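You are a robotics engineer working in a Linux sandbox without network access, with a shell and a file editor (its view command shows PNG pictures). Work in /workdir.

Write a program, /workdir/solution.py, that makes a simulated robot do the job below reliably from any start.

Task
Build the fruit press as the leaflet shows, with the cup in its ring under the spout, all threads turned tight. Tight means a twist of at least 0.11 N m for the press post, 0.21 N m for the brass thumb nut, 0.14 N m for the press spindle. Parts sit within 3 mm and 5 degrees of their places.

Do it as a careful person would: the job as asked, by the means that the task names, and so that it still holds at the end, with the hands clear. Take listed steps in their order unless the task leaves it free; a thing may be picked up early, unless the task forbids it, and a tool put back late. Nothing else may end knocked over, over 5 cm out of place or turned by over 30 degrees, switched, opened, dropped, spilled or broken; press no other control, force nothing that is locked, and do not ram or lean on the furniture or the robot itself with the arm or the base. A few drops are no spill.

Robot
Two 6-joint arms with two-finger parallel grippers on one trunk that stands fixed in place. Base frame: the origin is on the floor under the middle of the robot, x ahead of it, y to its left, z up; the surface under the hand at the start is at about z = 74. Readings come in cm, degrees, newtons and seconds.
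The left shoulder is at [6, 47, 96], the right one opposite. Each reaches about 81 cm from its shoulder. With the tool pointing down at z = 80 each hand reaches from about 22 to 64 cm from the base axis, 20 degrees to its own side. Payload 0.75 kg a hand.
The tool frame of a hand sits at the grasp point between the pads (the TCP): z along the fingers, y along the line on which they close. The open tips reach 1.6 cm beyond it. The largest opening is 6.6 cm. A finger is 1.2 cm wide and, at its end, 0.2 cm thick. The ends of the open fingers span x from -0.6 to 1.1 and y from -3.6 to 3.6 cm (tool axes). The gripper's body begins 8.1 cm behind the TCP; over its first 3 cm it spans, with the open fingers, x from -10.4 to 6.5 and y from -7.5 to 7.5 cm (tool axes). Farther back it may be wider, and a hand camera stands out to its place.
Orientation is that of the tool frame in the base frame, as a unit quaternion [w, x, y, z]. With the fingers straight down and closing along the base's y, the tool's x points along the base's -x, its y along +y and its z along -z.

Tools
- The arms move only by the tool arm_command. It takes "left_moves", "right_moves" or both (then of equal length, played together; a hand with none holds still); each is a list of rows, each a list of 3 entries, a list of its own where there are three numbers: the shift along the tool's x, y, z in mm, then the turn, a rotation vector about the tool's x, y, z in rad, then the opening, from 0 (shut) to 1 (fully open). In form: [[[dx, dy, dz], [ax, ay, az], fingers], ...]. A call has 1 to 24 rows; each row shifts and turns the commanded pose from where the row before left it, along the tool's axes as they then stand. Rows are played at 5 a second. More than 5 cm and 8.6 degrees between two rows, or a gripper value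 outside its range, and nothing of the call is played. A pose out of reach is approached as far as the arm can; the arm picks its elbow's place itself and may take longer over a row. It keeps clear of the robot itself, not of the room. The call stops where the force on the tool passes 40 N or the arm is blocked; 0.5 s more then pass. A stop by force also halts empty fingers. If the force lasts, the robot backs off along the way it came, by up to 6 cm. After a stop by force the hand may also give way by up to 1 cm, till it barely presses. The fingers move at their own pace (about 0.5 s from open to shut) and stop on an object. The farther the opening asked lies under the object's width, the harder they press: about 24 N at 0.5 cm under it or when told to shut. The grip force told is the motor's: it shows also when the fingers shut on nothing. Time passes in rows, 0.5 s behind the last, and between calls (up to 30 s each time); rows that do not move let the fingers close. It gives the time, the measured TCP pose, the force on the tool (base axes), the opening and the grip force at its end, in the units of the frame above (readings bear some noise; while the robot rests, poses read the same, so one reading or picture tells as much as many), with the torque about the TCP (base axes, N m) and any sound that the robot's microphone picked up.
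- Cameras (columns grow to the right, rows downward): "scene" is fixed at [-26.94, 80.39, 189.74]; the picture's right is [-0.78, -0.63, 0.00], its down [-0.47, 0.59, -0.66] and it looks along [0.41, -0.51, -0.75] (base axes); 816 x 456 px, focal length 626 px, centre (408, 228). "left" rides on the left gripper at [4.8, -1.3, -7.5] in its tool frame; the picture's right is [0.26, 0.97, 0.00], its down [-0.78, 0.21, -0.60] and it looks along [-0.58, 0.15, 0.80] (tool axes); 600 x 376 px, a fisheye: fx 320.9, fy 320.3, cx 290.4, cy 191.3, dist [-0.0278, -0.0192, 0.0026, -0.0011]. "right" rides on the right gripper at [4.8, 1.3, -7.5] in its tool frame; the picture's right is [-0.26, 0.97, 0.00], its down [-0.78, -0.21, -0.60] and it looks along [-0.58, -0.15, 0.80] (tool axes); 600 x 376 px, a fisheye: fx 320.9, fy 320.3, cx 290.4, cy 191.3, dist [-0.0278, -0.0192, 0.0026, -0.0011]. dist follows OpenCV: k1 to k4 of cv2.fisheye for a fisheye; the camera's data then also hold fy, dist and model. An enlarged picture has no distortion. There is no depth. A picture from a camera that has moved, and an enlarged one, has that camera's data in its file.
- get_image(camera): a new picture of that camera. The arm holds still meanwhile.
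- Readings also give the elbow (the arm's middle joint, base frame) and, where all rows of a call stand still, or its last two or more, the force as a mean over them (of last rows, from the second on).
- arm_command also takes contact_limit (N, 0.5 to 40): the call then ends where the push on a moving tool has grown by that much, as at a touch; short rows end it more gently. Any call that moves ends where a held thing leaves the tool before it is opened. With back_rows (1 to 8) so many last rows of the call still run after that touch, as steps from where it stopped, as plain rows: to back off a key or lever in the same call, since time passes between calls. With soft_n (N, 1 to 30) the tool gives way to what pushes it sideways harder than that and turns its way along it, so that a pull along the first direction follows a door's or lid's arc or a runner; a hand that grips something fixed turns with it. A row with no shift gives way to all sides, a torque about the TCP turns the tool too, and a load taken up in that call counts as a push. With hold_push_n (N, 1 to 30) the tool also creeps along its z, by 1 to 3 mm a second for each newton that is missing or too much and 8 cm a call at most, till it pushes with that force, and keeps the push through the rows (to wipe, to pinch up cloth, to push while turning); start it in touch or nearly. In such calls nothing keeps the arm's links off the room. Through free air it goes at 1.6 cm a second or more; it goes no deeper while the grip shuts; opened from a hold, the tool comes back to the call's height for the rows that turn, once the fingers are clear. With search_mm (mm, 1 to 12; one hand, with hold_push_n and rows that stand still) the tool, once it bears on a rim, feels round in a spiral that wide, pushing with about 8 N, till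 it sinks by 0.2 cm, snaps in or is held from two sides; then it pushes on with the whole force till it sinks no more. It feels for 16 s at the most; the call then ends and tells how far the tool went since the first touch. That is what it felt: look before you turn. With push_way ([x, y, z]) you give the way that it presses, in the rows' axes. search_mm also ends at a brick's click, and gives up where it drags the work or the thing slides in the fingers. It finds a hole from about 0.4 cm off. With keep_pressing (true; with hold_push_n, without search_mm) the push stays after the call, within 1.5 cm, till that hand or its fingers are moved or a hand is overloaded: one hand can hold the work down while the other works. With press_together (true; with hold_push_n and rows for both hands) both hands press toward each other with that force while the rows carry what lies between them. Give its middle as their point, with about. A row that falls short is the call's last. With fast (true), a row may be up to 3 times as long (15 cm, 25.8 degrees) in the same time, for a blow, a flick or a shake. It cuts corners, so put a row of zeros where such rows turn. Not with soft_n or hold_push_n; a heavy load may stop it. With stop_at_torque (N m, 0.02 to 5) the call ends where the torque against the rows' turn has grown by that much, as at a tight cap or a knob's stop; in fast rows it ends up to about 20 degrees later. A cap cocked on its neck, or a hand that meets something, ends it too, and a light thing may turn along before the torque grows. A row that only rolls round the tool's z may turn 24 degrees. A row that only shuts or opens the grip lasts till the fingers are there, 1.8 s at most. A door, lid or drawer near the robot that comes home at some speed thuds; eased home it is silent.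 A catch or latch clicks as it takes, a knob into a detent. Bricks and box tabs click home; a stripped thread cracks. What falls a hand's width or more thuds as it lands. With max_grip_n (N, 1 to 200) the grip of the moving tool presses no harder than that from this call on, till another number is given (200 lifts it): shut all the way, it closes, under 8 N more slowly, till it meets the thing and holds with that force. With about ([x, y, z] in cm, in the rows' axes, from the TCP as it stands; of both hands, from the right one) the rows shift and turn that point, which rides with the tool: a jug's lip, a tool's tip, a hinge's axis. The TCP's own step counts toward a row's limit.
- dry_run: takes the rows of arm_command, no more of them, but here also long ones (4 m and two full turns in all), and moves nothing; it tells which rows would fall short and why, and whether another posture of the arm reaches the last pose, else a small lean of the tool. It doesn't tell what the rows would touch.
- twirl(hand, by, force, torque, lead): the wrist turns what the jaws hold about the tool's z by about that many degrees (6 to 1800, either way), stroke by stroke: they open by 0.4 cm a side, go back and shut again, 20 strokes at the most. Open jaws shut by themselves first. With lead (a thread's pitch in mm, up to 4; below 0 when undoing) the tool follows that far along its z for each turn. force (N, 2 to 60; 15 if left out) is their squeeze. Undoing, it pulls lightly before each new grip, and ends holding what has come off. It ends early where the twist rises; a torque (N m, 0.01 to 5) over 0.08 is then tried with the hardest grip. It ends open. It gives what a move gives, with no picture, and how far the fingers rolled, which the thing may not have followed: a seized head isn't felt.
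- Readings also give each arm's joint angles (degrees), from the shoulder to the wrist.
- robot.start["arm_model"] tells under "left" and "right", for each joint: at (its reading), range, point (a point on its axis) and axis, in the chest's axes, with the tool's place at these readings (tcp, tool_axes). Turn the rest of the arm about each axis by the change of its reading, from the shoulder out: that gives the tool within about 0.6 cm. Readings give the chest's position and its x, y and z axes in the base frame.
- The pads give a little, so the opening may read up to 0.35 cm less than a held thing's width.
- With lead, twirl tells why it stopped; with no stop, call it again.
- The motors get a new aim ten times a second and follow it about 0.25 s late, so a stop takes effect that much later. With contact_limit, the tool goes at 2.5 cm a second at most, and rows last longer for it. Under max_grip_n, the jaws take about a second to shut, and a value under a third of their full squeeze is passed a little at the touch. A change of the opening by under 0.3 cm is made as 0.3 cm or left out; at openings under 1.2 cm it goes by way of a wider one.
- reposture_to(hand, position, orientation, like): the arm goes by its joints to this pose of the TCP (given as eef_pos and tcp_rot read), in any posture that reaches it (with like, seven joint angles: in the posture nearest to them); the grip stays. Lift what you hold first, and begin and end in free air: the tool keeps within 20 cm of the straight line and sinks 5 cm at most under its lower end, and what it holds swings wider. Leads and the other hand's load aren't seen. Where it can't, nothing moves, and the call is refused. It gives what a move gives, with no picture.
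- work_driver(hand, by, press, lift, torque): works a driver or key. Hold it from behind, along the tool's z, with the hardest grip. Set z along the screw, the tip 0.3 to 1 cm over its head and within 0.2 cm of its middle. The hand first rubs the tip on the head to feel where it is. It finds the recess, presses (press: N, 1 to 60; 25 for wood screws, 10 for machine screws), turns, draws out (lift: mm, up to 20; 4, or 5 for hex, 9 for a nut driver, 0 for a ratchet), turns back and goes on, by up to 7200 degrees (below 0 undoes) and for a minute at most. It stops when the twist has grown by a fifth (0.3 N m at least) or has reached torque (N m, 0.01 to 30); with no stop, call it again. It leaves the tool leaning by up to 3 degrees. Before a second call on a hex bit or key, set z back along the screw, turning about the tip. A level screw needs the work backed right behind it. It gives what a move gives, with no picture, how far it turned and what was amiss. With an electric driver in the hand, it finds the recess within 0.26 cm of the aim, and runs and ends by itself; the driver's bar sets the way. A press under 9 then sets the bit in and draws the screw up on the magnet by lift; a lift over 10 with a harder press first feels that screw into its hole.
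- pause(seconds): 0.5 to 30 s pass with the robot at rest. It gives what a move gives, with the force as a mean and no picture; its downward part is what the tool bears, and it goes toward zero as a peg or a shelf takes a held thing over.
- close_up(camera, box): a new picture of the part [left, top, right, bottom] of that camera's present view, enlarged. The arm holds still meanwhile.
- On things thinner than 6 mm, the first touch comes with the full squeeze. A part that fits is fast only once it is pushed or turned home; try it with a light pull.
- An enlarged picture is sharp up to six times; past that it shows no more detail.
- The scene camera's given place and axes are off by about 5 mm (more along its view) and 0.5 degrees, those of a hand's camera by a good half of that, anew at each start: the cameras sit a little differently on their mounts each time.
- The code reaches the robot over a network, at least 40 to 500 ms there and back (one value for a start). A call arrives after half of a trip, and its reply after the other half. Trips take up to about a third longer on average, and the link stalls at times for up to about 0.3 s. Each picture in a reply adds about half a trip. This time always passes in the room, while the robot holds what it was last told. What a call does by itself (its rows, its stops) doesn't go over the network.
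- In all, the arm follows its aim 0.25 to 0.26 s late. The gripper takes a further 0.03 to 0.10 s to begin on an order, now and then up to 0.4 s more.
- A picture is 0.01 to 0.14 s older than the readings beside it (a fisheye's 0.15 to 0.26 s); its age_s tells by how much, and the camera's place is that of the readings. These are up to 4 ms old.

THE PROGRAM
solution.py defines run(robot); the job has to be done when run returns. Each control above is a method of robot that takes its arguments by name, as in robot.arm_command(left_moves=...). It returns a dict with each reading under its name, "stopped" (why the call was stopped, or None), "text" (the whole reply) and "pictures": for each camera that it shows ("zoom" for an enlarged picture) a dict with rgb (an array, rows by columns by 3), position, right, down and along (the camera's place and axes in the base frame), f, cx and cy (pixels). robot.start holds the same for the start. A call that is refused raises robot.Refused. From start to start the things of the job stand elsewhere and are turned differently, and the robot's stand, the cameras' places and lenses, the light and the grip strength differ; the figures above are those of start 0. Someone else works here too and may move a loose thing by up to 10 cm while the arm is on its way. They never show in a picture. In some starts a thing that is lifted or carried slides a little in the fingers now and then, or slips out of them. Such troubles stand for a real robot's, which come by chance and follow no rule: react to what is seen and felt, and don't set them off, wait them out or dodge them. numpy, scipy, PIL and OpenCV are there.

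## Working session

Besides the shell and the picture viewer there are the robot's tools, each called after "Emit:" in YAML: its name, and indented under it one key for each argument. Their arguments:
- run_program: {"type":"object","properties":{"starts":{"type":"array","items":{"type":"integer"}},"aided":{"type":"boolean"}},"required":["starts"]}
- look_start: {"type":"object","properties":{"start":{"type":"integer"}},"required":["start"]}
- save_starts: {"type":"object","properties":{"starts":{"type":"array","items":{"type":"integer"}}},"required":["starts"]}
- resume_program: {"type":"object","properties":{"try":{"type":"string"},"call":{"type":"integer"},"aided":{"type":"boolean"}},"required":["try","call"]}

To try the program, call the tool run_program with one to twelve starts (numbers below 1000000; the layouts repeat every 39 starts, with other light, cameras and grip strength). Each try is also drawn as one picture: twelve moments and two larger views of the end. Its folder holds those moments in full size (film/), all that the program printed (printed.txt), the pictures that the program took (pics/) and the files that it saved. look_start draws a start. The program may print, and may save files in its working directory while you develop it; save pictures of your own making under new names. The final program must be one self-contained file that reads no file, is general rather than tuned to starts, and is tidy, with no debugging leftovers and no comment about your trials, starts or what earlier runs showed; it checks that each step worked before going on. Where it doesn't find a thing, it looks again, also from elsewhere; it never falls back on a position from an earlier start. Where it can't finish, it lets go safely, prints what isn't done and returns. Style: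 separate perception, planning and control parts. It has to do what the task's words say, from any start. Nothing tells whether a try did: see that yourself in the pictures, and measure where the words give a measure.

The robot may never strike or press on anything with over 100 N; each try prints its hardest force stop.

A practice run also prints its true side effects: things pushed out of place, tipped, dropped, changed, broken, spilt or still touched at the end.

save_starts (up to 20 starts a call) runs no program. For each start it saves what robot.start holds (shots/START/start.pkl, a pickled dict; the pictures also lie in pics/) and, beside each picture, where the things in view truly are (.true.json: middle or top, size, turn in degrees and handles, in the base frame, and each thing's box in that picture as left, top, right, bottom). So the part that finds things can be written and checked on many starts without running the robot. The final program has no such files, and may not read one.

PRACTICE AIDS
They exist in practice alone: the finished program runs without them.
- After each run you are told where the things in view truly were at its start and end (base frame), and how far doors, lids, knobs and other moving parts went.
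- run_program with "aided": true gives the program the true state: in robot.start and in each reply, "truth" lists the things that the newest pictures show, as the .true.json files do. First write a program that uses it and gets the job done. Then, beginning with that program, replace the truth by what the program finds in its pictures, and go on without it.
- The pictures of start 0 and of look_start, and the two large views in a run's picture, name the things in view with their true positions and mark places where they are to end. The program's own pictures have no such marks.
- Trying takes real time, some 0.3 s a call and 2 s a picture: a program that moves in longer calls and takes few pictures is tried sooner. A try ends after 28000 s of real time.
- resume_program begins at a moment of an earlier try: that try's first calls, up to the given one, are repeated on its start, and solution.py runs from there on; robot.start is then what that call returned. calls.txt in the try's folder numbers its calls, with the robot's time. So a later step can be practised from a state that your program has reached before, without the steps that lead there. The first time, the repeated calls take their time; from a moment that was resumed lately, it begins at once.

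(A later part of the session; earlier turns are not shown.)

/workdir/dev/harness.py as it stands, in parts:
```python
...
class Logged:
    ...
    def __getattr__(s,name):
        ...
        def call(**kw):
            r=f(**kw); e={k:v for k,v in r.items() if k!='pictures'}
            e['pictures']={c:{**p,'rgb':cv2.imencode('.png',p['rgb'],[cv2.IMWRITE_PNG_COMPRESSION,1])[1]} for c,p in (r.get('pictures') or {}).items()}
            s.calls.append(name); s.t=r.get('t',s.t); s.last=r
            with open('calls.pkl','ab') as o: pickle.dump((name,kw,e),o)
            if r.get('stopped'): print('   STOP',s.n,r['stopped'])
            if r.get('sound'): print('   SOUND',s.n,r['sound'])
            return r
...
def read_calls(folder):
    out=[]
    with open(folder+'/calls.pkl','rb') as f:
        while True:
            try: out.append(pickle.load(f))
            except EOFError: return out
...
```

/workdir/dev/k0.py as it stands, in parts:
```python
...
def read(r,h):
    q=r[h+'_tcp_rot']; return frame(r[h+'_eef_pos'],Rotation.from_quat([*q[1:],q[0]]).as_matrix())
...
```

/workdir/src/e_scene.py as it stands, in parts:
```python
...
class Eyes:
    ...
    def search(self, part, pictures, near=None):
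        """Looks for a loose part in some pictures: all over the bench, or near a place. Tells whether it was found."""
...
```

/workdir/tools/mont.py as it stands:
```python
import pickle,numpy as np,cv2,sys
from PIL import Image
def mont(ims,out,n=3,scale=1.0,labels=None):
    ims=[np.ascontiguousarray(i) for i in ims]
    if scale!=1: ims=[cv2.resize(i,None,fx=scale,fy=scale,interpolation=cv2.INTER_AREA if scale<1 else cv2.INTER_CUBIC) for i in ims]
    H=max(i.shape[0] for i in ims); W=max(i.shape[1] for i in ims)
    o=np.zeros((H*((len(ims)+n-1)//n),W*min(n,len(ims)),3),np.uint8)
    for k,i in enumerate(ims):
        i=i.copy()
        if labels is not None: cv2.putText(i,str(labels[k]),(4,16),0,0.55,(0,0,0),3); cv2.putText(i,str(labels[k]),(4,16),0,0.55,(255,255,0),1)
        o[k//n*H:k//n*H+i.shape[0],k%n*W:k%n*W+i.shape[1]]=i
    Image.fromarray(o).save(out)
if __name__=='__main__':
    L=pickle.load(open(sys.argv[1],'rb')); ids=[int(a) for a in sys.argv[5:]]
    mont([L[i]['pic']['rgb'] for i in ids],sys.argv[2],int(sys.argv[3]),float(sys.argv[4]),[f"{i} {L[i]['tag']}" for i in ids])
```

```bash
cd /workdir; for s in 23 29; do echo == $s; sed -n '/pick spindle/,$p' runs/036_start$s/notes.txt | grep -v anchor | grep -v 'side view' | cut -c1-150 | sed 's/force=.*//' | head -150; done
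```

```text
== 23
[747] pick spindle right cost=0.56 width=2.60 at=[ 0.31 -0.08  7.84] tilt=39.73
[749] locate spindle support=0.61 seen=83 err=[ 0.   -0.07 -0.    0.17 -0.02  0.17]
[751] approach 0 off=0.37 miss=[0.31 0.18 0.05] 
[752] approach 1 off=0.14 miss=[0.1  0.09 0.04] 
[753] closed spindle width=2.51 wanted=2.60 error=[-0.08  0.11  0.02 -0.03 -0.11 -0.06] grip=33.10
[754] seat spindle cost=0.29 seat=5
[759] measure spindle left support=0.56 seen=155 err=[ 0.19 -0.11 -0.08 -0.58 -0.24 -0.39]
[759] measure spindle right support=0.56 seen=155 err=[ 0.19 -0.11 -0.08 -0.58 -0.24 -0.39]
[760] approach 0 off=0.19 miss=[0.04 0.18 0.09] 
[761] approach 1 off=0.16 miss=[0.16 0.04 0.17] 
[762] approach 2 off=0.18 miss=[-0.09  0.16  0.47] 
[763] approach 3 off=0.11 miss=[ 0.1  -0.05  0.38] 
[764] approach 4 off=0.05 miss=[-0.04  0.02  0.02] 
[765] pushed goal=-0.45 at=[ 0.12  0.   -0.24 -0.03 -0.16 -0.12] 
[772] measure spindle left support=0.58 seen=193 err=[ 0.05 -0.02 -0.63  0.07  0.19 -1.04]
[772] measure spindle right support=0.58 seen=193 err=[ 0.05 -0.02 -0.63  0.07  0.19 -1.04]
[772] placed spindle off=[ 0.05 -0.02 -0.63  0.07  0.19 -1.04] at=[ 0.03  0.04 19.25] yaw=73.95
[772] crank Crank(merit=-34.0, hand='left', bearing=-46.97409174331481, tilt=25, first=223.0259082566852) 
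[777] push 0 a=122 lag=0.11 up=0.20 F=2.90 
[778] push 0 a=152 lag=0.24 up=0.22 F=5.90 
[779] push 0 a=182 lag=-0.02 up=0.17 F=7.08 
[780] push 0 a=210 lag=0.13 up=0.19 F=5.47 
[784] measure spindle left support=0.63 seen=199 err=[-0.03  0.03 -0.04 -0.32  0.28  1.48]
[784] measure spindle right support=0.63 seen=199 err=[-0.03  0.03 -0.04 -0.32  0.28  1.48]
[784] placed spindle off=[-0.03  0.03 -0.04 -0.32  0.28  1.48] at=[ 0.    0.08 19.2 ] yaw=-8.90
[784] bar 0 a=52.02 finger=208.51 z=19.21
[787] push 1 a=30 lag=0.10 up=0.11 F=6.79 
[788] push 1 a=60 lag=0.19 up=0.23 F=3.83 
[789] push 1 a=90 lag=0.27 up=0.22 F=-0.06 
[790] push 1 a=120 lag=0.52 up=0.26 F=3.85 
[791] push 1 a=150 lag=0.19 up=0.12 F=5.74 
[792] push 1 a=180 lag=0.03 up=0.14 F=5.71 
[793] push 1 a=210 lag=0.13 up=0.12 F=5.41 
[796] measure spindle left support=0.61 seen=193 err=[-0.    0.03 -0.38 -0.12  0.01  2.56]
[796] measure spindle right support=0.61 seen=193 err=[-0.    0.03 -0.38 -0.12  0.01  2.56]
[796] placed spindle off=[-0.    0.03 -0.38 -0.12  0.01  2.56] at=[ 0.04  0.07 18.82] yaw=-7.72
[796] bar 1 a=50.84 finger=208.41 z=18.83
[799] push 2 a=30 lag=0.18 up=0.12 F=6.78 
[800] push 2 a=60 lag=0.24 up=0.18 F=2.54 
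[801] push 2 a=90 lag=0.39 up=0.16 F=0.68 
[802] push 2 a=120 lag=0.50 up=0.18 F=3.51 
[803] push 2 a=150 lag=0.03 up=0.17 F=5.91 
[804] push 2 a=180 lag=0.09 up=0.11 F=6.57 
[805] push 2 a=210 lag=0.11 up=0.15 F=5.81 
[808] measure spindle left support=0.60 seen=190 err=[-0.02  0.02 -0.3  -0.42  0.17  2.14]
[808] measure spindle right support=0.60 seen=190 err=[-0.02  0.02 -0.3  -0.42  0.17  2.14]
[808] placed spindle off=[-0.02  0.02 -0.3  -0.42  0.17  2.14] at=[ 0.02  0.06 18.52] yaw=-8.57
[808] bar 2 a=51.69 finger=208.84 z=18.53
[811] push 3 a=30 lag=0.10 up=0.13 F=6.48 
[812] push 3 a=60 lag=0.15 up=0.08 F=4.65 
[813] push 3 a=90 lag=0.13 up=0.06 F=0.11 
[814] push 3 a=120 lag=0.50 up=0.10 F=3.51 
[815] push 3 a=150 lag=0.27 up=0.13 F=5.12 
[816] push 3 a=180 lag=0.06 up=0.07 F=5.65 
[817] push 3 a=210 lag=0.11 up=0.11 F=4.27 
[821] push 4 a=30 lag=0.15 up=0.06 F=6.02 
[822] push 4 a=60 lag=0.14 up=0.14 F=4.56 
[823] push 4 a=90 lag=0.28 up=0.14 F=1.00 
[824] push 4 a=120 lag=0.35 up=0.07 F=3.70 
[825] push 4 a=150 lag=0.10 up=-0.04 F=5.69 
[826] push 4 a=180 lag=0.08 up=0.03 F=5.99 
[827] push 4 a=210 lag=0.20 up=0.08 F=2.26 
[831] push 5 a=30 lag=0.06 up=0.01 F=7.02 
[832] push 5 a=60 lag=0.21 up=0.15 F=3.82 
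[833] push 5 a=90 lag=0.32 up=0.16 F=0.72 
[834] push 5 a=120 lag=0.53 up=0.05 F=4.27 
[835] push 5 a=150 lag=0.01 up=0.13 F=5.08 
[836] push 5 a=180 lag=0.02 up=0.16 F=6.11 
[837] push 5 a=210 lag=0.02 up=0.21 F=6.25 
[840] measure spindle left support=0.60 seen=177 err=[-0.03  0.02 -0.83 -0.59 -0.15  4.92]
[840] measure spindle right support=0.60 seen=177 err=[-0.03  0.02 -0.83 -0.59 -0.15  4.92]
[840] placed spindle off=[-0.03  0.02 -0.83 -0.59 -0.15  4.92] at=[ 0.01  0.07 17.69] yaw=-7.22
[840] bar 5 a=50.34 finger=210.29 z=17.70
[843] push 6 a=30 lag=0.05 up=0.06 F=6.79 
[844] push 6 a=60 lag=0.19 up=0.14 F=3.72 
[845] push 6 a=90 lag=0.33 up=0.10 F=1.16 
[846] push 6 a=120 lag=0.46 up=0.15 F=3.59 
[847] push 6 a=150 lag=0.14 up=0.04 F=5.27 
[848] push 6 a=180 lag=0.10 up=0.10 F=6.28 
[849] push 6 a=210 lag=0.11 up=0.04 F=5.98 
[853] push 7 a=30 lag=0.13 up=-0.01 F=6.37 
[854] push 7 a=60 lag=0.24 up=0.11 F=4.27 
[855] push 7 a=90 lag=0.36 up=0.06 F=0.12 
[856] push 7 a=120 lag=0.50 up=0.08 F=4.28 
[857] push 7 a=150 lag=0.17 up=-0.08 F=5.59 
[858] push 7 a=180 lag=0.05 up=0.01 F=6.63 
[859] push 7 a=210 lag=0.22 up=0.09 F=5.94 
[863] push 8 a=30 lag=0.01 up=-0.05 F=7.34 
[864] push 8 a=60 lag=0.15 up=0.11 F=4.23 
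[865] push 8 a=90 lag=0.27 up=0.12 F=1.60 
[866] push 8 a=120 lag=0.90 up=0.17 F=4.45 
[867] push 8 a=150 lag=1.14 up=0.63 F=15.86 
[868] push 8 a=158 lag=0.35 up=0.92 F=3.73 
[869] push 8 a=166 lag=0.07 up=0.14 F=4.74 
[870] push 8 a=174 lag=0.11 up=0.11 F=5.70 
[871] push 8 a=182 lag=0.08 up=0.05 F=5.46 
[872] push 8 a=190 lag=0.11 up=0.01 F=6.31 
[873] push 8 a=198 lag=-0.01 up=0.13 F=4.40 
[874] push 8 a=206 lag=-0.00 up=0.01 F=6.25 
[875] push 8 a=210 lag=0.02 up=0.05 F=5.25 
[879] measure spindle left support=0.39 seen=167 err=[-0.04  0.01 -0.7  -0.42  0.05 11.71]
[879] measure spindle right support=0.39 seen=167 err=[-0.04  0.01 -0.7  -0.42  0.05 11.71]
[879] placed spindle off=[-0.04  0.01 -0.7  -0.42  0.05 11.71] at=[-0.01  0.06 16.99] yaw=-0.47
[879] bar 8 a=43.59 finger=210.37 z=16.99
[882] push 9 a=30 lag=0.06 up=-0.09 F=5.86 
[883] push 9 a=60 lag=0.01 up=-0.03 F=3.45 
[884] push 9 a=90 lag=0.00 up=-0.03 F=-0.64 
[885] push 9 a=120 lag=0.36 up=0.08 F=4.41 
[886] push 9 a=150 lag=1.31 up=0.06 F=30.08 
[887] push 9 a=158 lag=1.77 up=0.12 F=-0.16 
[891] measure spindle left support=0.59 seen=134 err=[ 0.06 -0.   -0.08 -0.49  0.32 -3.67]
[891] measure spindle right support=0.59 seen=134 err=[ 0.06 -0.   -0.08 -0.49  0.32 -3.67]
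[891] placed spindle off=[ 0.06 -0.   -0.08 -0.49  0.32 -3.67] at=[ 0.04  0.1  16.91] yaw=75.37
[891] bar 9 a=147.76 finger=119.07 z=16.92
[893] pick cup left cost=0.00 width=5.45 at=[0.  0.  2.5] tilt=0.12
[895] locate cup support=0.76 seen=119 err=[ 0.06 -0.08 -0.31  0.06  0.12  0.  ]
[897] approach 0 off=0.07 miss=[-0.03  0.05  0.04] 
[898] closed cup width=5.45 wanted=5.45 error=[ 0.04  0.04 -0.04 -0.14 -0.21  0.25] grip=32.80
[899] seat cup cost=0.00 seat=0
[905] measure cup left support=0.54 seen=199 err=[-0.32  0.22 -0.02  0.87  1.88 -0.01]
[905] measure cup right support=0.54 seen=199 err=[-0.32  0.22 -0.02  0.87  1.88 -0.01]
[908] approach 0 off=0.19 miss=[-0.1  -0.16  0.18] 
[909] approach 1 off=0.03 miss=[-0.01 -0.03  0.18] 
[909] slid at=[-0.01 -0.03  0.08 -0.22 -0.19  0.01] 
[916] measure cup left support=0.64 seen=210 err=[-0.03  0.03 -0.02  0.66  0.31  0.  ]
[916] measure cup right support=0.64 seen=210 err=[-0.03  0.03 -0.02  0.66  0.31  0.  ]
[916] placed cup off=[-0.03  0.03 -0.02  0.66  0.31  0.  ] at=[-12.23   0.03   1.18] yaw=0.00
== 29
[747] pick spindle left cost=3.66 width=1.40 at=[-0.04 -0.14  5.43] tilt=5.07
[750] locate spindle support=0.48 seen=71 err=[-0.   -0.11  0.   -0.72  1.11  0.17]
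[752] approach 0 off=0.09 miss=[-0.07 -0.02  0.05] 
[753] closed spindle width=1.27 wanted=1.40 error=[ 0.07 -0.   -0.05  0.19  0.02  0.23] grip=26.20
[754] seat spindle cost=0.99 seat=2
[759] measure spindle left support=0.64 seen=125 err=[0.03 0.22 0.   0.06 0.11 1.18]
[759] measure spindle right support=0.64 seen=125 err=[0.03 0.22 0.   0.06 0.11 1.18]
[760] approach 0 off=0.25 miss=[-0.21 -0.13  0.39] 
[761] approach 1 off=0.04 miss=[-0.03  0.02  0.41] 
[762] pushed goal=-0.45 at=[ 0.08 -0.01 -0.19  0.01  0.25  0.34] 
[768] measure spindle left support=0.61 seen=157 err=[ 0.01  0.   -0.65 -0.33  0.24  1.85]
[768] measure spindle right support=0.61 seen=157 err=[ 0.01  0.   -0.65 -0.33  0.24  1.85]
[768] placed spindle off=[ 0.01  0.   -0.65 -0.33  0.24  1.85] at=[ 0.01  0.01 19.23] yaw=31.86
[768] crank Crank(merit=-22.5, hand='left', bearing=-43.043835582412484, tilt=15, first=211.9561644175875) 
[773] push 0 a=153 lag=-0.01 up=0.10 F=5.24 
[774] push 0 a=183 lag=0.13 up=0.03 F=5.37 
[775] push 0 a=210 lag=0.06 up=-0.00 F=5.33 
[778] measure spindle left support=0.62 seen=185 err=[-0.01  0.02 -0.05 -0.32  0.12  2.2 ]
[778] measure spindle right support=0.62 seen=185 err=[-0.01  0.02 -0.05 -0.32  0.12  2.2 ]
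[778] placed spindle off=[-0.01  0.02 -0.05 -0.32  0.12  2.2 ] at=[ 0.    0.03 19.18] yaw=-19.70
[778] bar 0 a=51.83 finger=209.04 z=19.18
[781] push 1 a=30 lag=0.05 up=0.06 F=4.91 
[782] push 1 a=60 lag=0.10 up=0.10 F=1.94 
[783] push 1 a=90 lag=0.51 up=0.01 F=1.82 
[784] push 1 a=120 lag=0.13 up=0.01 F=4.53 
[785] push 1 a=150 lag=0.19 up=-0.03 F=6.66 
[786] push 1 a=180 lag=0.15 up=0.01 F=7.20 
[787] push 1 a=210 lag=0.23 up=0.02 F=4.91 
[790] measure spindle left support=0.64 seen=181 err=[-0.02  0.03 -0.29 -0.25  0.11  3.25]
[790] measure spindle right support=0.64 seen=181 err=[-0.02  0.03 -0.29 -0.25  0.11  3.25]
[790] placed spindle off=[-0.02  0.03 -0.29 -0.25  0.11  3.25] at=[-0.    0.02 18.89] yaw=-15.75
[790] bar 1 a=47.88 finger=206.15 z=18.89
[793] push 2 a=30 lag=0.12 up=0.05 F=4.62 
[794] push 2 a=60 lag=0.14 up=0.05 F=1.79 
[795] push 2 a=90 lag=0.61 up=-0.00 F=2.18 
[796] push 2 a=120 lag=0.21 up=0.03 F=3.03 
[797] push 2 a=150 lag=0.11 up=0.08 F=4.60 
[798] push 2 a=180 lag=-0.01 up=-0.01 F=6.32 
[799] push 2 a=210 lag=0.17 up=0.04 F=4.73 
[802] measure spindle left support=0.63 seen=178 err=[-0.01  0.02 -0.31 -0.31  0.05  3.18]
[802] measure spindle right support=0.63 seen=178 err=[-0.01  0.02 -0.31 -0.31  0.05  3.18]
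[802] placed spindle off=[-0.01  0.02 -0.31 -0.31  0.05  3.18] at=[ 0.    0.01 18.58] yaw=-16.90
[802] bar 2 a=49.03 finger=207.22 z=18.58
[805] push 3 a=30 lag=0.05 up=0.08 F=4.41 
[806] push 3 a=60 lag=0.16 up=0.02 F=2.96 
[807] push 3 a=90 lag=0.52 up=0.07 F=2.56 
[808] push 3 a=120 lag=0.14 up=-0.01 F=2.94 
[809] push 3 a=150 lag=0.03 up=0.01 F=5.37 
[810] push 3 a=180 lag=0.03 up=-0.01 F=5.32 
[811] push 3 a=210 lag=0.08 up=0.03 F=5.42 
[815] push 4 a=30 lag=-0.00 up=0.06 F=4.60 
[816] push 4 a=60 lag=0.22 up=0.05 F=2.15 
[817] push 4 a=90 lag=0.37 up=0.11 F=3.51 
[818] push 4 a=120 lag=0.27 up=0.11 F=4.73 
[819] push 4 a=150 lag=0.01 up=0.01 F=6.38 
[820] push 4 a=180 lag=0.07 up=0.06 F=5.63 
[821] push 4 a=210 lag=0.17 up=0.03 F=4.83 
[825] push 5 a=30 lag=0.06 up=-0.05 F=4.29 
[826] push 5 a=60 lag=0.19 up=0.00 F=2.19 
[827] push 5 a=90 lag=0.43 up=-0.01 F=1.90 
[828] push 5 a=120 lag=0.33 up=0.00 F=4.61 
[829] push 5 a=150 lag=0.12 up=0.04 F=5.59 
[830] push 5 a=180 lag=0.14 up=-0.10 F=6.12 
[831] push 5 a=210 lag=0.18 up=0.05 F=4.11 
[834] measure spindle left support=0.66 seen=170 err=[-0.02  0.03 -0.91 -0.23  0.09  6.29]
[834] measure spindle right support=0.66 seen=170 err=[-0.02  0.03 -0.91 -0.23  0.09  6.29]
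[834] placed spindle off=[-0.02  0.03 -0.91 -0.23  0.09  6.29] at=[-0.01  0.03 17.67] yaw=-13.61
[834] bar 5 a=45.74 finger=207.06 z=17.67
[837] push 6 a=30 lag=0.11 up=0.08 F=4.42 
[838] push 6 a=60 lag=0.21 up=0.07 F=2.35 
[839] push 6 a=90 lag=0.39 up=0.07 F=2.13 
[840] push 6 a=120 lag=0.20 up=-0.02 F=4.02 
[841] push 6 a=150 lag=0.08 up=-0.00 F=5.91 
[842] push 6 a=180 lag=0.12 up=0.05 F=6.45 
[843] push 6 a=210 lag=0.06 up=0.04 F=4.51 
[847] push 7 a=30 lag=-0.03 up=0.00 F=4.21 
[848] push 7 a=60 lag=0.10 up=0.03 F=1.45 
[849] push 7 a=90 lag=0.36 up=0.12 F=2.25 
[850] push 7 a=120 lag=0.32 up=0.09 F=3.94 
[851] push 7 a=150 lag=0.14 up=0.03 F=5.40 
[852] push 7 a=180 lag=0.01 up=0.07 F=6.35 
[853] push 7 a=210 lag=0.17 up=-0.01 F=5.12 
[857] push 8 a=30 lag=-0.02 up=-0.05 F=4.60 
[858] push 8 a=60 lag=0.24 up=0.05 F=2.20 
[859] push 8 a=90 lag=0.55 up=0.07 F=2.66 
[860] push 8 a=120 lag=0.33 up=-0.04 F=4.11 
[861] push 8 a=150 lag=0.31 up=-0.20 F=9.97 
[862] push 8 a=180 lag=1.16 up=-0.30 F=30.51 
[863] push 8 a=188 lag=1.73 up=-0.23 F=-1.53 
[867] measure spindle left support=0.60 seen=151 err=[ 0.01  0.04 -0.86 -0.06  0.14  4.04]
[867] measure spindle right support=0.60 seen=151 err=[ 0.01  0.04 -0.86 -0.06  0.14  4.04]
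[867] placed spindle off=[ 0.01  0.04 -0.86 -0.06  0.14  4.04] at=[-0.01  0.04 16.82] yaw=30.55
[867] bar 8 a=1.58 finger=160.64 z=16.82
[869] pick cup left cost=0.00 width=5.45 at=[0.  0.  2.5] tilt=0.15
[871] locate cup support=0.73 seen=125 err=[-0.02  0.36  0.11  0.14 -0.22 -0.  ]
[873] approach 0 off=0.16 miss=[-0.12  0.   -0.11] 
[874] closed cup width=5.45 wanted=5.45 error=[ 0.12 -0.    0.11  0.01  0.17  0.13] grip=26.10
[875] seat cup cost=0.00 seat=0
[882] measure cup left support=0.56 seen=183 err=[-0.2   0.24 -0.15  2.14  1.83 -0.03]
[882] measure cup right support=0.56 seen=183 err=[-0.2   0.24 -0.15  2.14  1.83 -0.03]
[885] approach 0 off=0.07 miss=[0.05 0.06 0.19] 
[885] slid at=[ 0.05  0.06  0.09  0.   -0.21 -0.25] 
[891] measure cup left support=0.58 seen=215 err=[0.01 0.01 0.   0.17 0.01 0.  ]
[891] measure cup right support=0.58 seen=215 err=[0.01 0.01 0.   0.17 0.01 0.  ]
[891] placed cup off=[0.01 0.01 0.   0.17 0.01 0.  ] at=[-12.19   0.01   1.2 ] yaw=0.00
```

```bash
cd /workdir; for s in 8 25 19; do echo == $s; sed -n '/pick spindle/,/pick cup/p' runs/036_start$s/notes.txt | grep -v anchor | grep -v 'side view' | grep -v 'measure spindle left' | sed 's/force=.*//' | awk '/push [1-7] /{next} {print}' | cut -c1-140; done; python - <<'E'
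exec(open('/workdir/dev/lib.py').read())
import collections,re
for f in sorted(glob.glob('/workdir/runs/036_*')):
    L=read_calls(f); keys=collections.Counter(k for n,kw,e in L for k in e)
    s=[(i+1,l) for i,(n,kw,e) in enumerate(L) for l in e['text'].split('\n') if re.search('sound|crack|thud|click|heard',l)]
    print(f[-7:],s[:10])
print(keys)
E
```

```text
== 8
[832] pick spindle right cost=2.66 width=1.40 at=[-0.04 -0.14  5.43] tilt=4.27
[834] locate spindle support=0.49 seen=68 err=[-0.06 -0.05 -0.    0.02  0.2  -0.11]
[836] approach 0 off=0.06 miss=[ 0.02 -0.05  0.01] 
[837] closed spindle width=1.25 wanted=1.40 error=[-0.   -0.05 -0.01  0.25 -0.13 -0.1 ] grip=32.80
[838] seat spindle cost=0.99 seat=0
[843] measure spindle right support=0.54 seen=114 err=[-0.01 -0.3   0.05 -1.35 -0.49  0.01]
[844] approach 0 off=0.29 miss=[-0.24  0.14  0.25] 
[845] approach 1 off=0.02 miss=[-0.01 -0.01  0.43] 
[846] pushed goal=-0.45 at=[-0.05 -0.01 -0.    0.77 -0.28  0.19] 
[852] measure spindle right support=0.55 seen=153 err=[ 0.05  0.11 -0.62  0.03 -0.29  0.57]
[852] placed spindle off=[ 0.05  0.11 -0.62  0.03 -0.29  0.57] at=[ 0.05  0.11 19.26] yaw=0.57
[852] crank Crank(merit=-40.5, hand='left', bearing=-42.783588000878574, tilt=30, first=242.21641199912142) 
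[858] push 0 a=34 lag=0.10 up=0.01 F=8.24 
[859] push 0 a=64 lag=0.07 up=0.06 F=5.01 
[860] push 0 a=94 lag=-0.15 up=-0.02 F=1.18 
[861] push 0 a=124 lag=0.42 up=-0.04 F=2.79 
[862] push 0 a=154 lag=-0.08 up=-0.11 F=5.14 
[863] push 0 a=184 lag=-0.10 up=-0.01 F=6.46 
[864] push 0 a=210 lag=-0.00 up=-0.15 F=7.18 
[868] measure spindle right support=0.56 seen=194 err=[-0.02 -0.01 -0.09 -1.73  0.19  1.09]
[868] placed spindle off=[-0.02 -0.01 -0.09 -1.73  0.19  1.09] at=[ 0.02  0.1  19.17] yaw=7.14
[868] bar 0 a=55.24 finger=211.33 z=19.18
[880] measure spindle right support=0.58 seen=193 err=[-0.05  0.03 -0.49 -0.09  0.16  0.57]
[880] placed spindle off=[-0.05  0.03 -0.49 -0.09  0.16  0.57] at=[-0.01  0.14 18.69] yaw=7.62
[880] bar 1 a=54.76 finger=210.33 z=18.69
[892] measure spindle right support=0.58 seen=192 err=[-0.05 -0.01 -0.11 -1.63  0.26 -0.4 ]
[892] placed spindle off=[-0.05 -0.01 -0.11 -1.63  0.26 -0.4 ] at=[-0.    0.1  18.58] yaw=5.71
[892] bar 2 a=56.67 finger=211.26 z=18.58
[924] measure spindle right support=0.57 seen=176 err=[-0.06  0.06 -0.98 -0.43 -0.2   5.74]
[924] placed spindle off=[-0.06  0.06 -0.98 -0.43 -0.2   5.74] at=[-0.02  0.17 17.6 ] yaw=11.33
[924] bar 5 a=51.05 finger=211.82 z=17.60
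[947] push 8 a=30 lag=0.14 up=0.12 F=9.17 
[948] push 8 a=60 lag=0.71 up=0.57 F=10.61 
[949] push 8 a=90 lag=2.34 up=0.43 F=5.71 
[950] push 8 a=98 lag=2.86 up=0.33 F=6.60 
[951] push 8 a=106 lag=3.32 up=0.20 F=7.45 
[952] push 8 a=114 lag=3.74 up=0.19 F=7.91 
[953] push 8 a=122 lag=4.07 up=0.23 F=9.14 
[957] measure spindle right support=0.57 seen=158 err=[ 0.03  0.   -0.61  0.04  0.13 21.98]
[957] placed spindle off=[ 0.03  0.   -0.61  0.04  0.13 21.98] at=[ 0.02  0.12 16.99] yaw=178.88
[957] bar 8 a=63.50 finger=60.59 z=16.99
[959] pick cup left cost=0.00 width=5.45 at=[0.  0.  2.5] tilt=0.16
== 25
[786] pick spindle left cost=2.59 width=1.40 at=[-0.04  0.14  5.43] tilt=5.60
[788] locate spindle support=0.61 seen=108 err=[ 0.01  0.06 -0.07  0.49 -0.15  0.46]
[790] approach 0 off=0.15 miss=[0.06 0.04 0.14] 
[791] closed spindle width=1.25 wanted=1.40 error=[ 0.04  0.03 -0.14 -0.02  0.09 -0.07] grip=29.40
[792] seat spindle cost=0.99 seat=1
[798] measure spindle right support=0.56 seen=179 err=[-0.06  0.02 -0.01  0.87  0.01 -0.33]
[799] approach 0 off=0.15 miss=[-0.09 -0.12  0.45] 
[800] approach 1 off=0.06 miss=[0.03 0.05 0.5 ] 
[801] pushed goal=-0.45 at=[ 0.09  0.01  0.13 -0.41 -0.34  0.22] 
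[807] measure spindle right support=0.56 seen=184 err=[-0.02 -0.06 -1.5  -0.38  0.07 -2.2 ]
[807] placed spindle off=[-0.02 -0.06 -1.5  -0.38  0.07 -2.2 ] at=[ 0.   -0.06 18.38] yaw=12.79
[807] crank Crank(merit=-20.5, hand='left', bearing=-42.57151995478932, tilt=10, first=242.42848004521068) 
[812] push 0 a=202 lag=0.05 up=0.02 F=6.77 
[813] push 0 a=210 lag=0.07 up=0.04 F=5.68 
[816] measure spindle right support=0.51 seen=165 err=[-0.02  0.05 -0.2   0.3  -0.1  -6.42]
[816] placed spindle off=[-0.02  0.05 -0.2   0.3  -0.1  -6.42] at=[-0.03 -0.01 18.18] yaw=2.09
[816] bar 0 a=60.36 finger=208.90 z=18.19
[828] measure spindle right support=0.54 seen=158 err=[-0.07  0.03 -0.63 -1.66  0.87 -6.6 ]
[828] placed spindle off=[-0.07  0.03 -0.63 -1.66  0.87 -6.6 ] at=[-0.07 -0.02 17.55] yaw=2.11
[828] bar 1 a=60.33 finger=208.68 z=17.55
[840] measure spindle right support=0.51 seen=151 err=[ -0.04   0.04  -0.32  -0.95   0.12 -10.86]
[840] placed spindle off=[ -0.04   0.04  -0.32  -0.95   0.12 -10.86] at=[-0.05 -0.01 17.23] yaw=-0.55
[840] bar 2 a=63.00 finger=207.07 z=17.24
[872] measure spindle right support=0.46 seen=148 err=[-0.01  0.01 -0.64 -0.4  -0.42 -9.96]
[872] placed spindle off=[-0.01  0.01 -0.64 -0.4  -0.42 -9.96] at=[-0.02 -0.02 16.59] yaw=0.44
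[872] bar 5 a=62.00 finger=206.99 z=16.60
[895] push 8 a=30 lag=0.09 up=-0.09 F=7.40 
[896] push 8 a=60 lag=0.16 up=-0.05 F=5.75 
[897] push 8 a=90 lag=0.19 up=-0.03 F=2.43 
[898] push 8 a=120 lag=0.38 up=0.01 F=1.91 
[899] push 8 a=150 lag=0.23 up=-0.04 F=4.30 
[900] push 8 a=180 lag=0.24 up=-0.03 F=6.42 
[901] push 8 a=210 lag=0.13 up=0.01 F=7.29 
[904] measure spindle right support=0.55 seen=140 err=[-0.14 -0.02 -0.96 -1.17  0.33 -6.9 ]
[904] placed spindle off=[-0.14 -0.02 -0.96 -1.17  0.33 -6.9 ] at=[-0.14 -0.08 15.63] yaw=2.92
[904] bar 8 a=59.52 finger=207.59 z=15.64
[907] push 9 a=30 lag=0.16 up=-0.12 F=7.35 
[908] push 9 a=60 lag=0.12 up=-0.09 F=4.74 
[909] push 9 a=90 lag=0.44 up=-0.09 F=3.06 
[910] push 9 a=120 lag=0.32 up=0.01 F=1.79 
[911] push 9 a=150 lag=0.23 up=0.02 F=4.00 
[912] push 9 a=180 lag=0.34 up=0.02 F=10.38 
[913] push 9 a=210 lag=1.01 up=0.02 F=29.92 
[917] measure spindle right support=0.54 seen=125 err=[ -0.06   0.04  -0.31  -0.91   0.17 -11.77]
[917] placed spindle off=[ -0.06   0.04  -0.31  -0.91   0.17 -11.77] at=[-0.08 -0.02 15.32] yaw=14.73
[917] bar 9 a=47.72 finger=190.89 z=15.33
[920] push 10 a=30 lag=1.09 up=0.64 F=30.57 
[921] push 10 a=38 lag=1.50 up=0.79 F=32.44 
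[922] push 10 a=46 lag=1.89 up=0.97 F=36.14 
[927] measure spindle right support=0.64 seen=145 err=[-0.01  0.01  1.58  0.12  0.11 -2.1 ]
[927] placed spindle off=[-0.01  0.01  1.58  0.12  0.11 -2.1 ] at=[ 0.01 -0.03 16.9 ] yaw=-164.38
[927] bar 10 a=46.82 finger=19.71 z=16.90
[929] pick cup left cost=0.00 width=5.45 at=[0.  0.  2.5] tilt=0.36
== 19
[838] pick spindle right cost=4.04 width=1.40 at=[ 0.04 -0.14  5.43] tilt=5.25
[840] locate spindle support=0.54 seen=70 err=[-0.05 -0.02  0.04 -0.87  0.56 -0.06]
[842] approach 0 off=0.53 miss=[ 0.19 -0.02  0.5 ] 
[843] approach 1 off=0.13 miss=[ 0.08 -0.1  -0.05] 
[844] closed spindle width=1.25 wanted=1.40 error=[0.11 0.05 0.06 0.19 0.16 0.17] grip=25.90
[845] seat spindle cost=0.99 seat=4
[852] measure spindle right support=0.62 seen=118 err=[-0.13  0.42 -0.02  1.55  0.54  0.2 ]
[853] approach 0 off=0.12 miss=[ 0.1  -0.06  0.48] 
[854] approach 1 off=0.07 miss=[ 0.   -0.07  0.52] 
[855] pushed goal=-0.45 at=[-0.01 -0.03 -0.13 -0.17 -0.12  0.13] 
[861] measure spindle right support=0.56 seen=158 err=[ 0.01 -0.   -0.63 -0.09 -0.05 -0.45]
[861] placed spindle off=[ 0.01 -0.   -0.63 -0.09 -0.05 -0.45] at=[ 0.01  0.01 19.25] yaw=59.54
[861] crank Crank(merit=-39.0, hand='right', bearing=42.99336713814338, tilt=30, first=312.9933671381434) 
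[866] push 0 a=46 lag=0.09 up=0.06 F=4.70 
[867] push 0 a=76 lag=-0.04 up=0.02 F=0.59 
[868] push 0 a=106 lag=-0.18 up=0.09 F=1.67 
[869] push 0 a=136 lag=0.10 up=-0.05 F=3.86 
[870] push 0 a=166 lag=0.01 up=-0.05 F=5.61 
[871] push 0 a=196 lag=-0.02 up=-0.10 F=5.97 
[872] push 0 a=210 lag=-0.00 up=-0.02 F=4.56 
[875] measure spindle right support=0.19 seen=162 err=[-0.03 -0.02  0.06  0.97 -0.35 12.73]
[877] pick cup left cost=0.08 width=5.45 at=[0.  0.  2.5] tilt=14.96
_start0 []
start11 []
start16 []
start19 [(868, 'heard: thud'), (869, 'heard: thud')]
start21 []
start23 []
start25 []
start26 []
start29 []
start34 []
start36 []
_start8 []
Counter({'stopped': 988, 'text': 988, 'truth': 988, 'pictures': 988, 't': 882, 'left_eef_pos': 882, 'left_tcp_rot': 882, 'left_wrist_force': 882, 'left_ft_torque': 882, 'left_gripper_width': 882, 'left_gripper_force': 882, 'left_joint angles': 882, 'left_elbow': 882, 'right_eef_pos': 882, 'right_tcp_rot': 882, 'right_wrist_force': 882, 'right_ft_torque': 882, 'right_gripper_width': 882, 'right_gripper_force': 882, 'right_joint angles': 882, 'right_elbow': 882, 'chest position': 882, 'chest axes': 882, "left joints allow a turn about the tool's z of": 530, "right joints allow a turn about the tool's z of": 345, 'left_mean force': 164, 'right_mean force': 164, '1.38 times; it has an f, cx and cy of its own': 10, '1.84 times; it has an f, cx and cy of its own': 6, '1.78 times; it has an f, cx and cy of its own': 6, '3.27 times; it has an f, cx and cy of its own': 6, '2.22 times; it has an f, cx and cy of its own': 5, '3.14 times; it has an f, cx and cy of its own': 5, '2.67 times; it has an f, cx and cy of its own': 4, '1.52 times; it has an f, cx and cy of its own': 4, '2.01 times; it has an f, cx and cy of its own': 3, '0.89 times; it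 has an f, cx and cy of its own': 3, '2.32 times; it has an f, cx and cy of its own': 3, '3.07 times; it has an f, cx and cy of its own': 3, '3.60 times; it has an f, cx and cy of its own': 3, 'stopped in row 7 (right hand)': 3, '1.98 times; it has an f, cx and cy of its own': 2, '0.73 times; it has an f, cx and cy of its own': 2, '2.64 times; it has an f, cx and cy of its own': 2, '1.68 times; it has an f, cx and cy of its own': 2, '1.04 times; it has an f, cx and cy of its own': 2, '3.62 times; it has an f, cx and cy of its own': 2, 'stopped in row 8 (right hand)': 2, '2.75 times; it has an f, cx and cy of its own': 2, '1.11 times; it has an f, cx and cy of its own': 1, '1.14 times; it has an f, cx and cy of its own': 1, '0.92 times; it has an f, cx and cy of its own': 1, '1.73 times; it has an f, cx and cy of its own': 1, '1.31 times; it has an f, cx and cy of its own': 1, '1.82 times; it has an f, cx and cy of its own': 1, '0.96 times; it has an f, cx and cy of its own': 1, '0.81 times; it has an f, cx and cy of its own': 1, '1.65 times; it has an f, cx and cy of its own': 1, '2.21 times; it has an f, cx and cy of its own': 1, '1.50 times; it has an f, cx and cy of its own': 1, '1.35 times; it has an f, cx and cy of its own': 1, '1.54 times; it has an f, cx and cy of its own': 1, '1.21 times; it has an f, cx and cy of its own': 1, '0.97 times; it has an f, cx and cy of its own': 1, '2.57 times; it has an f, cx and cy of its own': 1, '1.40 times; it has an f, cx and cy of its own': 1, '1.67 times; it has an f, cx and cy of its own': 1, '1.43 times; it has an f, cx and cy of its own': 1, '1.94 times; it has an f, cx and cy of its own': 1, '1.72 times; it has an f, cx and cy of its own': 1, '1.62 times; it has an f, cx and cy of its own': 1, '0.80 times; it has an f, cx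 and cy of its own': 1, '2.46 times; it has an f, cx and cy of its own': 1, '2.53 times; it has an f, cx and cy of its own': 1, '3.38 times; it has an f, cx and cy of its own': 1, '2.47 times; it has an f, cx and cy of its own': 1, '1.12 times; it has an f, cx and cy of its own': 1, '2.44 times; it has an f, cx and cy of its own': 1, '2.03 times; it has an f, cx and cy of its own': 1, '1.33 times; it has an f, cx and cy of its own': 1})
```

```bash
cd /workdir; sed -i "s/if r.get('sound'): print('   SOUND',s.n,r\['sound'\])/if r.get('heard'): print('   HEARD',s.n,r['heard'])/" dev/harness.py; grep -n HEARD dev/harness.py; python - <<'E'
exec(open('/workdir/dev/lib.py').read())
import re
for f in sorted(glob.glob('/workdir/runs/02[7-9]_*')+glob.glob('/workdir/runs/03[0-3]_*')):
    if not os.path.exists(f+'/calls.pkl'): continue
    L=read_calls(f)
    s=[(i+1,e.get('heard')) for i,(n,kw,e) in enumerate(L) if 'heard' in e['text']]
    if s: print(f[-11:],s[:10])
L=read_calls('/workdir/runs/036_start19'); print(L[867][2]['text']); print(L[867][2]['heard'])
L=read_calls('/workdir/runs/036_start25'); print(L[938][2]['text'])
E
```

```text
15:            if r.get('heard'): print('   HEARD',s.n,r['heard'])
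t: 1864.7
left_eef_pos: [55.8, 9.91, 107.86]
left_tcp_rot: [-0.181, -0.183, 0.84, -0.477]
left_wrist_force: [-0.1, 1.5, -0.3]
left_ft_torque: [-0.01, 0.0, -0.05]
left_gripper_width: 3.53
left_gripper_force: 0.1
left_joint angles: [20.7, 49.7, 0.0, 27.6, 59.4, 85.7, 50.0]
left_elbow: [30.99, 37.59, 110.81]
right_eef_pos: [47.84, -6.18, 102.32]
right_tcp_rot: [0.249, -0.363, 0.892, 0.107]
right_wrist_force: [-3.4, -3.5, -1.5]
right_ft_torque: [0.07, -0.05, 0.03]
right_gripper_width: 0.0
right_gripper_force: 19.4
right_joint angles: [44.0, 25.0, 0.0, 67.4, 1.0, 56.2, -0.7]
right_elbow: [19.01, -34.41, 120.7]
right joints allow a turn about the tool's z of: [170.0, -170.0]
chest position: [-0.01, -0.0, 96.0]
chest axes: [[1.0, 0.0, 0.0], [0.0, 1.0, 0.0], [0.0, 0.0, 1.0]]
heard: thud
thud
t: 2094.6
left_eef_pos: [56.05, 55.4, 87.9]
left_tcp_rot: [0.049, -0.032, 0.998, -0.01]
left_wrist_force: [1.6, -0.8, 0.1]
left_ft_torque: [-0.05, 0.07, 0.02]
left_gripper_width: 0.0
left_gripper_force: 23.1
left_joint angles: [-10.3, 31.7, 0.0, 79.1, 2.3, 63.9, -7.6]
left_elbow: [26.51, 50.71, 118.39]
right_eef_pos: [32.19, -4.95, 83.19]
right_tcp_rot: [-0.165, 0.231, 0.845, 0.453]
right_wrist_force: [-0.7, -0.8, -0.4]
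right_ft_torque: [0.11, 0.06, 0.03]
right_gripper_width: 3.55
right_gripper_force: 0.0
right_joint angles: [42.5, 30.8, 0.0, 115.0, 100.9, 42.8, -14.0]
right_elbow: [21.09, -33.19, 118.7]
left joints allow a turn about the tool's z of: [160.0, -180.0]
chest position: [0.0, -0.0, 96.01]
chest axes: [[1.0, 0.0, 0.0], [0.0, 1.0, 0.0], [0.0, 0.0, 1.0]]
stopped in row 5 (left hand): the held thing left the tool; the commanded pose is now the measured one
```

```bash
cd /workdir; cat dev/tw.sh dev/sh.py dev/t32.py; grep -h -E '^\[[0-9]+\] (twist|peak)' runs/036_start{23,29,0,25}/notes.txt | cut -c1-260 | sed 's/w=\[.*lag/lag/' | head -60
```

```text
#!/bin/bash
# compact thread log
grep -E "sweep|stroke|placed (post|nut)" $1/notes.txt | sed -E 's/\[[0-9]+\] stroke turned=([0-9]+)\.00 width=[^ ]+ twist=([^ ]+) .*/\1:\2/; s/.*placed ([a-z]+ .).*at=\[(.*)\].*/\nPLACED \1 \2\n/; s/.*(sweep.*)/\1\n/' | tr '\n' '~' | sed 's/~~/\n/g; s/~/ /g'; echo
import sys,glob,cv2
sys.path.insert(0,'/workdir/tools')
from mont import mont
run=sorted(glob.glob(f'/workdir/runs/{int(sys.argv[1].split(":")[0]):03d}_start'+(sys.argv[1].split(':')[1] if ':' in sys.argv[1] else '*')))[0]
n=int(sys.argv[2]); s=float(sys.argv[3]); fs=[]
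for p in sys.argv[4:]:
    a,_,b=p.partition('_'); fs+=sorted(glob.glob(f'{run}/show/{int(a):04d}_{b}*' if a.isdigit() else f'{run}/show/*{p}*'))
mont([cv2.imread(f)[...,::-1] for f in fs],'/tmp/m.png',n,s,[f.split('/')[-1][:-4] for f in fs]); print(len(fs))
exec(open('/workdir/dev/lib.py').read())
folder,name,a,b=sys.argv[1],sys.argv[2],int(sys.argv[3]),int(sys.argv[4])
for i,(n,kw,e) in list(enumerate(read_calls(folder)))[a:b]:
    o=[(o['centre'],o['yaw'],o['tilt']) for o in true_things(e) if name in o['name']]
    print(i+1,n,e.get('t'),o[:2],e.get('left_eef_pos'),e.get('left_gripper_width'),e.get('right_eef_pos'),e.get('right_gripper_width'))
[231] twist post 1 0 tilt=0 grip=0.00 T=[ 0.02 -0.02  0.06  0.01  0.01  0.   -0.01  0.   -0.03 -0.01  0.01 -0.02 -0.03  0.   -0.03] lag=[-0.08  0.03 -0.46 -0.11 -0.01 -0.15 -0.06 -0
[249] twist post 1 1 tilt=0 grip=33.50 T=[0.23 0.23 0.17 0.16 0.11 0.08 0.18 0.16 0.21 0.17 0.14 0.1  0.07 0.15 0.2 ] lag=[-1.58 -1.26 -1.07 -0.6  -0.43 -0.67 -1.13 -1.33 -1.35 -1.0
[253] peak post 1 0.25 stopped=False T=0.09
[541] twist nut 2 0 tilt=0 grip=0.00 T=[ 0.03 -0.01  0.04  0.    0.04  0.03 -0.05  0.    0.03  0.01  0.02 -0.01  0.03  0.01 -0.01] lag=[ 0.25  0.03 -0.06  0.14 -0.3  -0.12 -0.1  -0.28 -0.26 -0.36 -0.33  0.08 -0.
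[559] twist nut 2 1 tilt=0 grip=33.10 T=[0.38 0.33 0.28 0.23 0.12 0.09 0.05 0.22 0.32 0.39 0.4  0.38 0.3  0.26 0.17] lag=[-2.37 -2.22 -1.85 -1.85 -0.58 -0.31 -0.34 -1.37 -2.08 -3.07
[563] peak nut 2 0.25 stopped=True T=-0.11
[568] peak nut 2 0.3 stopped=True T=-0.01
[573] peak nut 2 0.35 stopped=True T=-0.01
[578] peak nut 2 0.4 stopped=False T=0.38
[715] twist nut 1 0 tilt=25 grip=0.00 T=[-0.01 -0.02 -0.01  0.    0.   -0.01 -0.05 -0.03 -0.03 -0.01  0.02  0.01  0.04  0.03  0.03] lag=[-0.37 -0.22 -0.16 -0.21 -0.07 -0.1  -0.13  0
[733] twist nut 1 1 tilt=25 grip=33.50 T=[0.38 0.45 0.34 0.34 0.25 0.24 0.17 0.03 0.   0.14 0.33 0.51 0.38 0.27 0.25] lag=[2.09 2.91 2.24 1.99 1.49 1.38 0.95 0.28 0.06 1.08 1.67 2.1
[737] peak nut 1 0.25 stopped=True T=-0.19
[742] peak nut 1 0.3 stopped=False T=0.34
[224] twist post 1 0 tilt=0 grip=0.10 T=[-0.01 -0.05 -0.06  0.01  0.02  0.01 -0.02 -0.01 -0.01 -0.01 -0.03  0.03 -0.03  0.    0.  ] lag=[-0.37 -0.46 -0.38 -0.34 -0.12 -0.2  -0.19 -0
[242] twist post 1 1 tilt=0 grip=26.00 T=[0.23 0.19 0.15 0.13 0.04 0.12 0.17 0.23 0.18 0.16 0.13 0.12 0.15 0.16 0.23] lag=[-1.   -1.24 -1.32 -0.74 -0.6  -1.21 -1.43 -1.57 -1.44 -1.1
[246] peak post 1 0.25 stopped=False T=0.13
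[574] twist nut 1 0 tilt=0 grip=0.00 T=[ 0.    0.02  0.03 -0.01  0.   -0.01  0.03  0.03  0.   -0.01  0.03  0.04  0.01  0.03  0.  ] lag=[-0.24 -0.37 -0.34 -0.09 -0.41 -0.08 -0.38 -0.
[592] twist nut 1 1 tilt=0 grip=25.70 T=[0.29 0.27 0.27 0.21 0.17 0.08 0.05 0.13 0.29 0.37 0.4  0.34 0.31 0.2  0.17] lag=[-2.09 -1.55 -1.74 -1.69 -1.22 -0.99 -0.28 -0.93 -1.71 -2.61
[596] peak nut 1 0.25 stopped=True T=-0.08
[601] peak nut 1 0.3 stopped=False T=0.35
[716] twist nut 2 0 tilt=35 grip=0.00 T=[ 0.05  0.03  0.02  0.    0.05 -0.01  0.04 -0.02 -0.02  0.   -0.03 -0.01  0.02  0.02 -0.01] lag=[0.63 0.67 0.05 0.79 0.72 0.18 0.21 0.41 0.45
[734] twist nut 2 1 tilt=35 grip=25.70 T=[0.19 0.14 0.13 0.23 0.37 0.51 0.34 0.26 0.25 0.27 0.09 0.09 0.1  0.23 0.34] lag=[0.8  1.37 0.88 1.16 2.13 2.57 2.64 1.94 1.71 1.7  0.72 0.7
[738] peak nut 2 0.25 stopped=False T=0.14
[221] twist post 1 0 tilt=0 grip=0.00 T=[ 0.01 -0.02  0.02 -0.01  0.03  0.    0.02 -0.02  0.03 -0.03  0.01 -0.02  0.02  0.02 -0.02] lag=[ 0.05 -0.03 -0.02  0.01 -0.19 -0.23 -0.3  -0
[239] twist post 1 1 tilt=0 grip=23.60 T=[0.11 0.11 0.11 0.16 0.23 0.21 0.19 0.15 0.17 0.09 0.12 0.17 0.24 0.2  0.17] lag=[-0.8  -0.85 -0.83 -1.2  -1.58 -1.33 -1.05 -0.89 -1.07 -0.7
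[243] peak post 1 0.25 stopped=False T=0.19
[538] twist nut 1 0 tilt=0 grip=0.20 T=[ 0.   -0.05 -0.04  0.    0.    0.04 -0.02  0.02 -0.02 -0.01 -0.02  0.01 -0.01  0.    0.01] lag=[-0.07 -0.04 -0.14  0.09 -0.2  -0.31 -0.28 -0.34 -0.14 -0.2  -0.05 -0.05 -0.
[556] twist nut 1 1 tilt=0 grip=23.70 T=[0.36 0.33 0.21 0.19 0.2  0.13 0.05 0.15 0.24 0.4  0.4  0.33 0.3  0.25 0.17] lag=[-2.51 -2.38 -1.61 -1.43 -1.31 -1.09 -0.54 -1.04 -1.74 -2.43
[560] peak nut 1 0.25 stopped=True T=-0.04
[565] peak nut 1 0.3 stopped=True T=-0.08
[570] peak nut 1 0.35 stopped=False T=0.30
[699] twist nut 2 0 tilt=25 grip=0.20 T=[ 0.    0.02  0.04  0.01  0.02 -0.03  0.   -0.02  0.01 -0.03  0.    0.   -0.02 -0.01  0.02] lag=[ 0.42  0.48  0.09  0.45  0.35  0.6   0.33  0.08  0.27 -0.1   0.47  0.26  0
[717] twist nut 2 1 tilt=25 grip=23.90 T=[0.33 0.46 0.32 0.27 0.21 0.22 0.17 0.13 0.09 0.12 0.3  0.43 0.35 0.25 0.26] lag=[1.75 2.24 1.81 2.1  1.72 1.32 1.37 1.22 0.07 0.71 1.98 2.2
[721] peak nut 2 0.25 stopped=True T=-0.22
[726] peak nut 2 0.3 stopped=True T=-0.20
[731] peak nut 2 0.35 stopped=True T=-0.19
[736] peak nut 2 0.4 stopped=True T=-0.14
[741] peak nut 2 0.45 stopped=False T=0.36
[219] twist post 1 0 tilt=0 grip=0.00 T=[ 0.    0.02 -0.02  0.    0.04  0.01  0.02  0.    0.03  0.03  0.02 -0.01 -0.01  0.03  0.  ] lag=[-0.47 -0.44 -0.46 -0.42 -0.15  0.03  0.01  0
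[237] twist post 1 1 tilt=0 grip=28.90 T=[0.05 0.12 0.14 0.24 0.2  0.16 0.12 0.04 0.09 0.18 0.2  0.16 0.18 0.12 0.11] lag=[-0.52 -1.06 -1.05 -1.83 -1.32 -0.91 -0.58 -0.49 -0.69 -1.2
[241] peak post 1 0.25 stopped=False T=0.22
[517] twist nut 1 0 tilt=0 grip=0.10 T=[ 0.   -0.17 -0.01 -0.01  0.06  0.   -0.03 -0.01  0.02 -0.01  0.01  0.03  0.    0.    0.01] lag=[32.16 33.06 49.69 -0.02 -0.69 -0.2  -0.57 -0.
[535] twist nut 1 1 tilt=0 grip=28.70 T=[0.06 0.16 0.35 0.43 0.57 0.48 0.44 0.48 0.26 0.3  0.32 0.37 0.48 0.38 0.03] lag=[-0.66 -1.56 -2.38 -3.03 -3.41 -3.48 -2.92 -3.31 -2.14 -1.99
[539] peak nut 1 0.25 stopped=True T=-0.13
[544] peak nut 1 0.3 stopped=True T=-0.03
[549] peak nut 1 0.35 stopped=False T=0.03
[755] twist nut 2 0 tilt=40 grip=0.00 T=[ 0.03  0.03 -0.03  0.    0.    0.01  0.02  0.02  0.03  0.    0.01  0.01  0.    0.04  0.06] lag=[ 0.46  1.04  0.62  0.32  0.63  0.33 -0.07  0
[773] twist nut 2 1 tilt=40 grip=29.10 T=[0.07 0.03 0.24 0.36 0.42 0.34 0.28 0.24 0.22 0.15 0.09 0.03 0.23 0.34 0.47] lag=[0.17 0.63 1.62 1.43 1.42 1.55 1.32 1.45 1.75 1.57 0.89 0.7
[777] peak nut 2 0.25 stopped=False T=0.09
```

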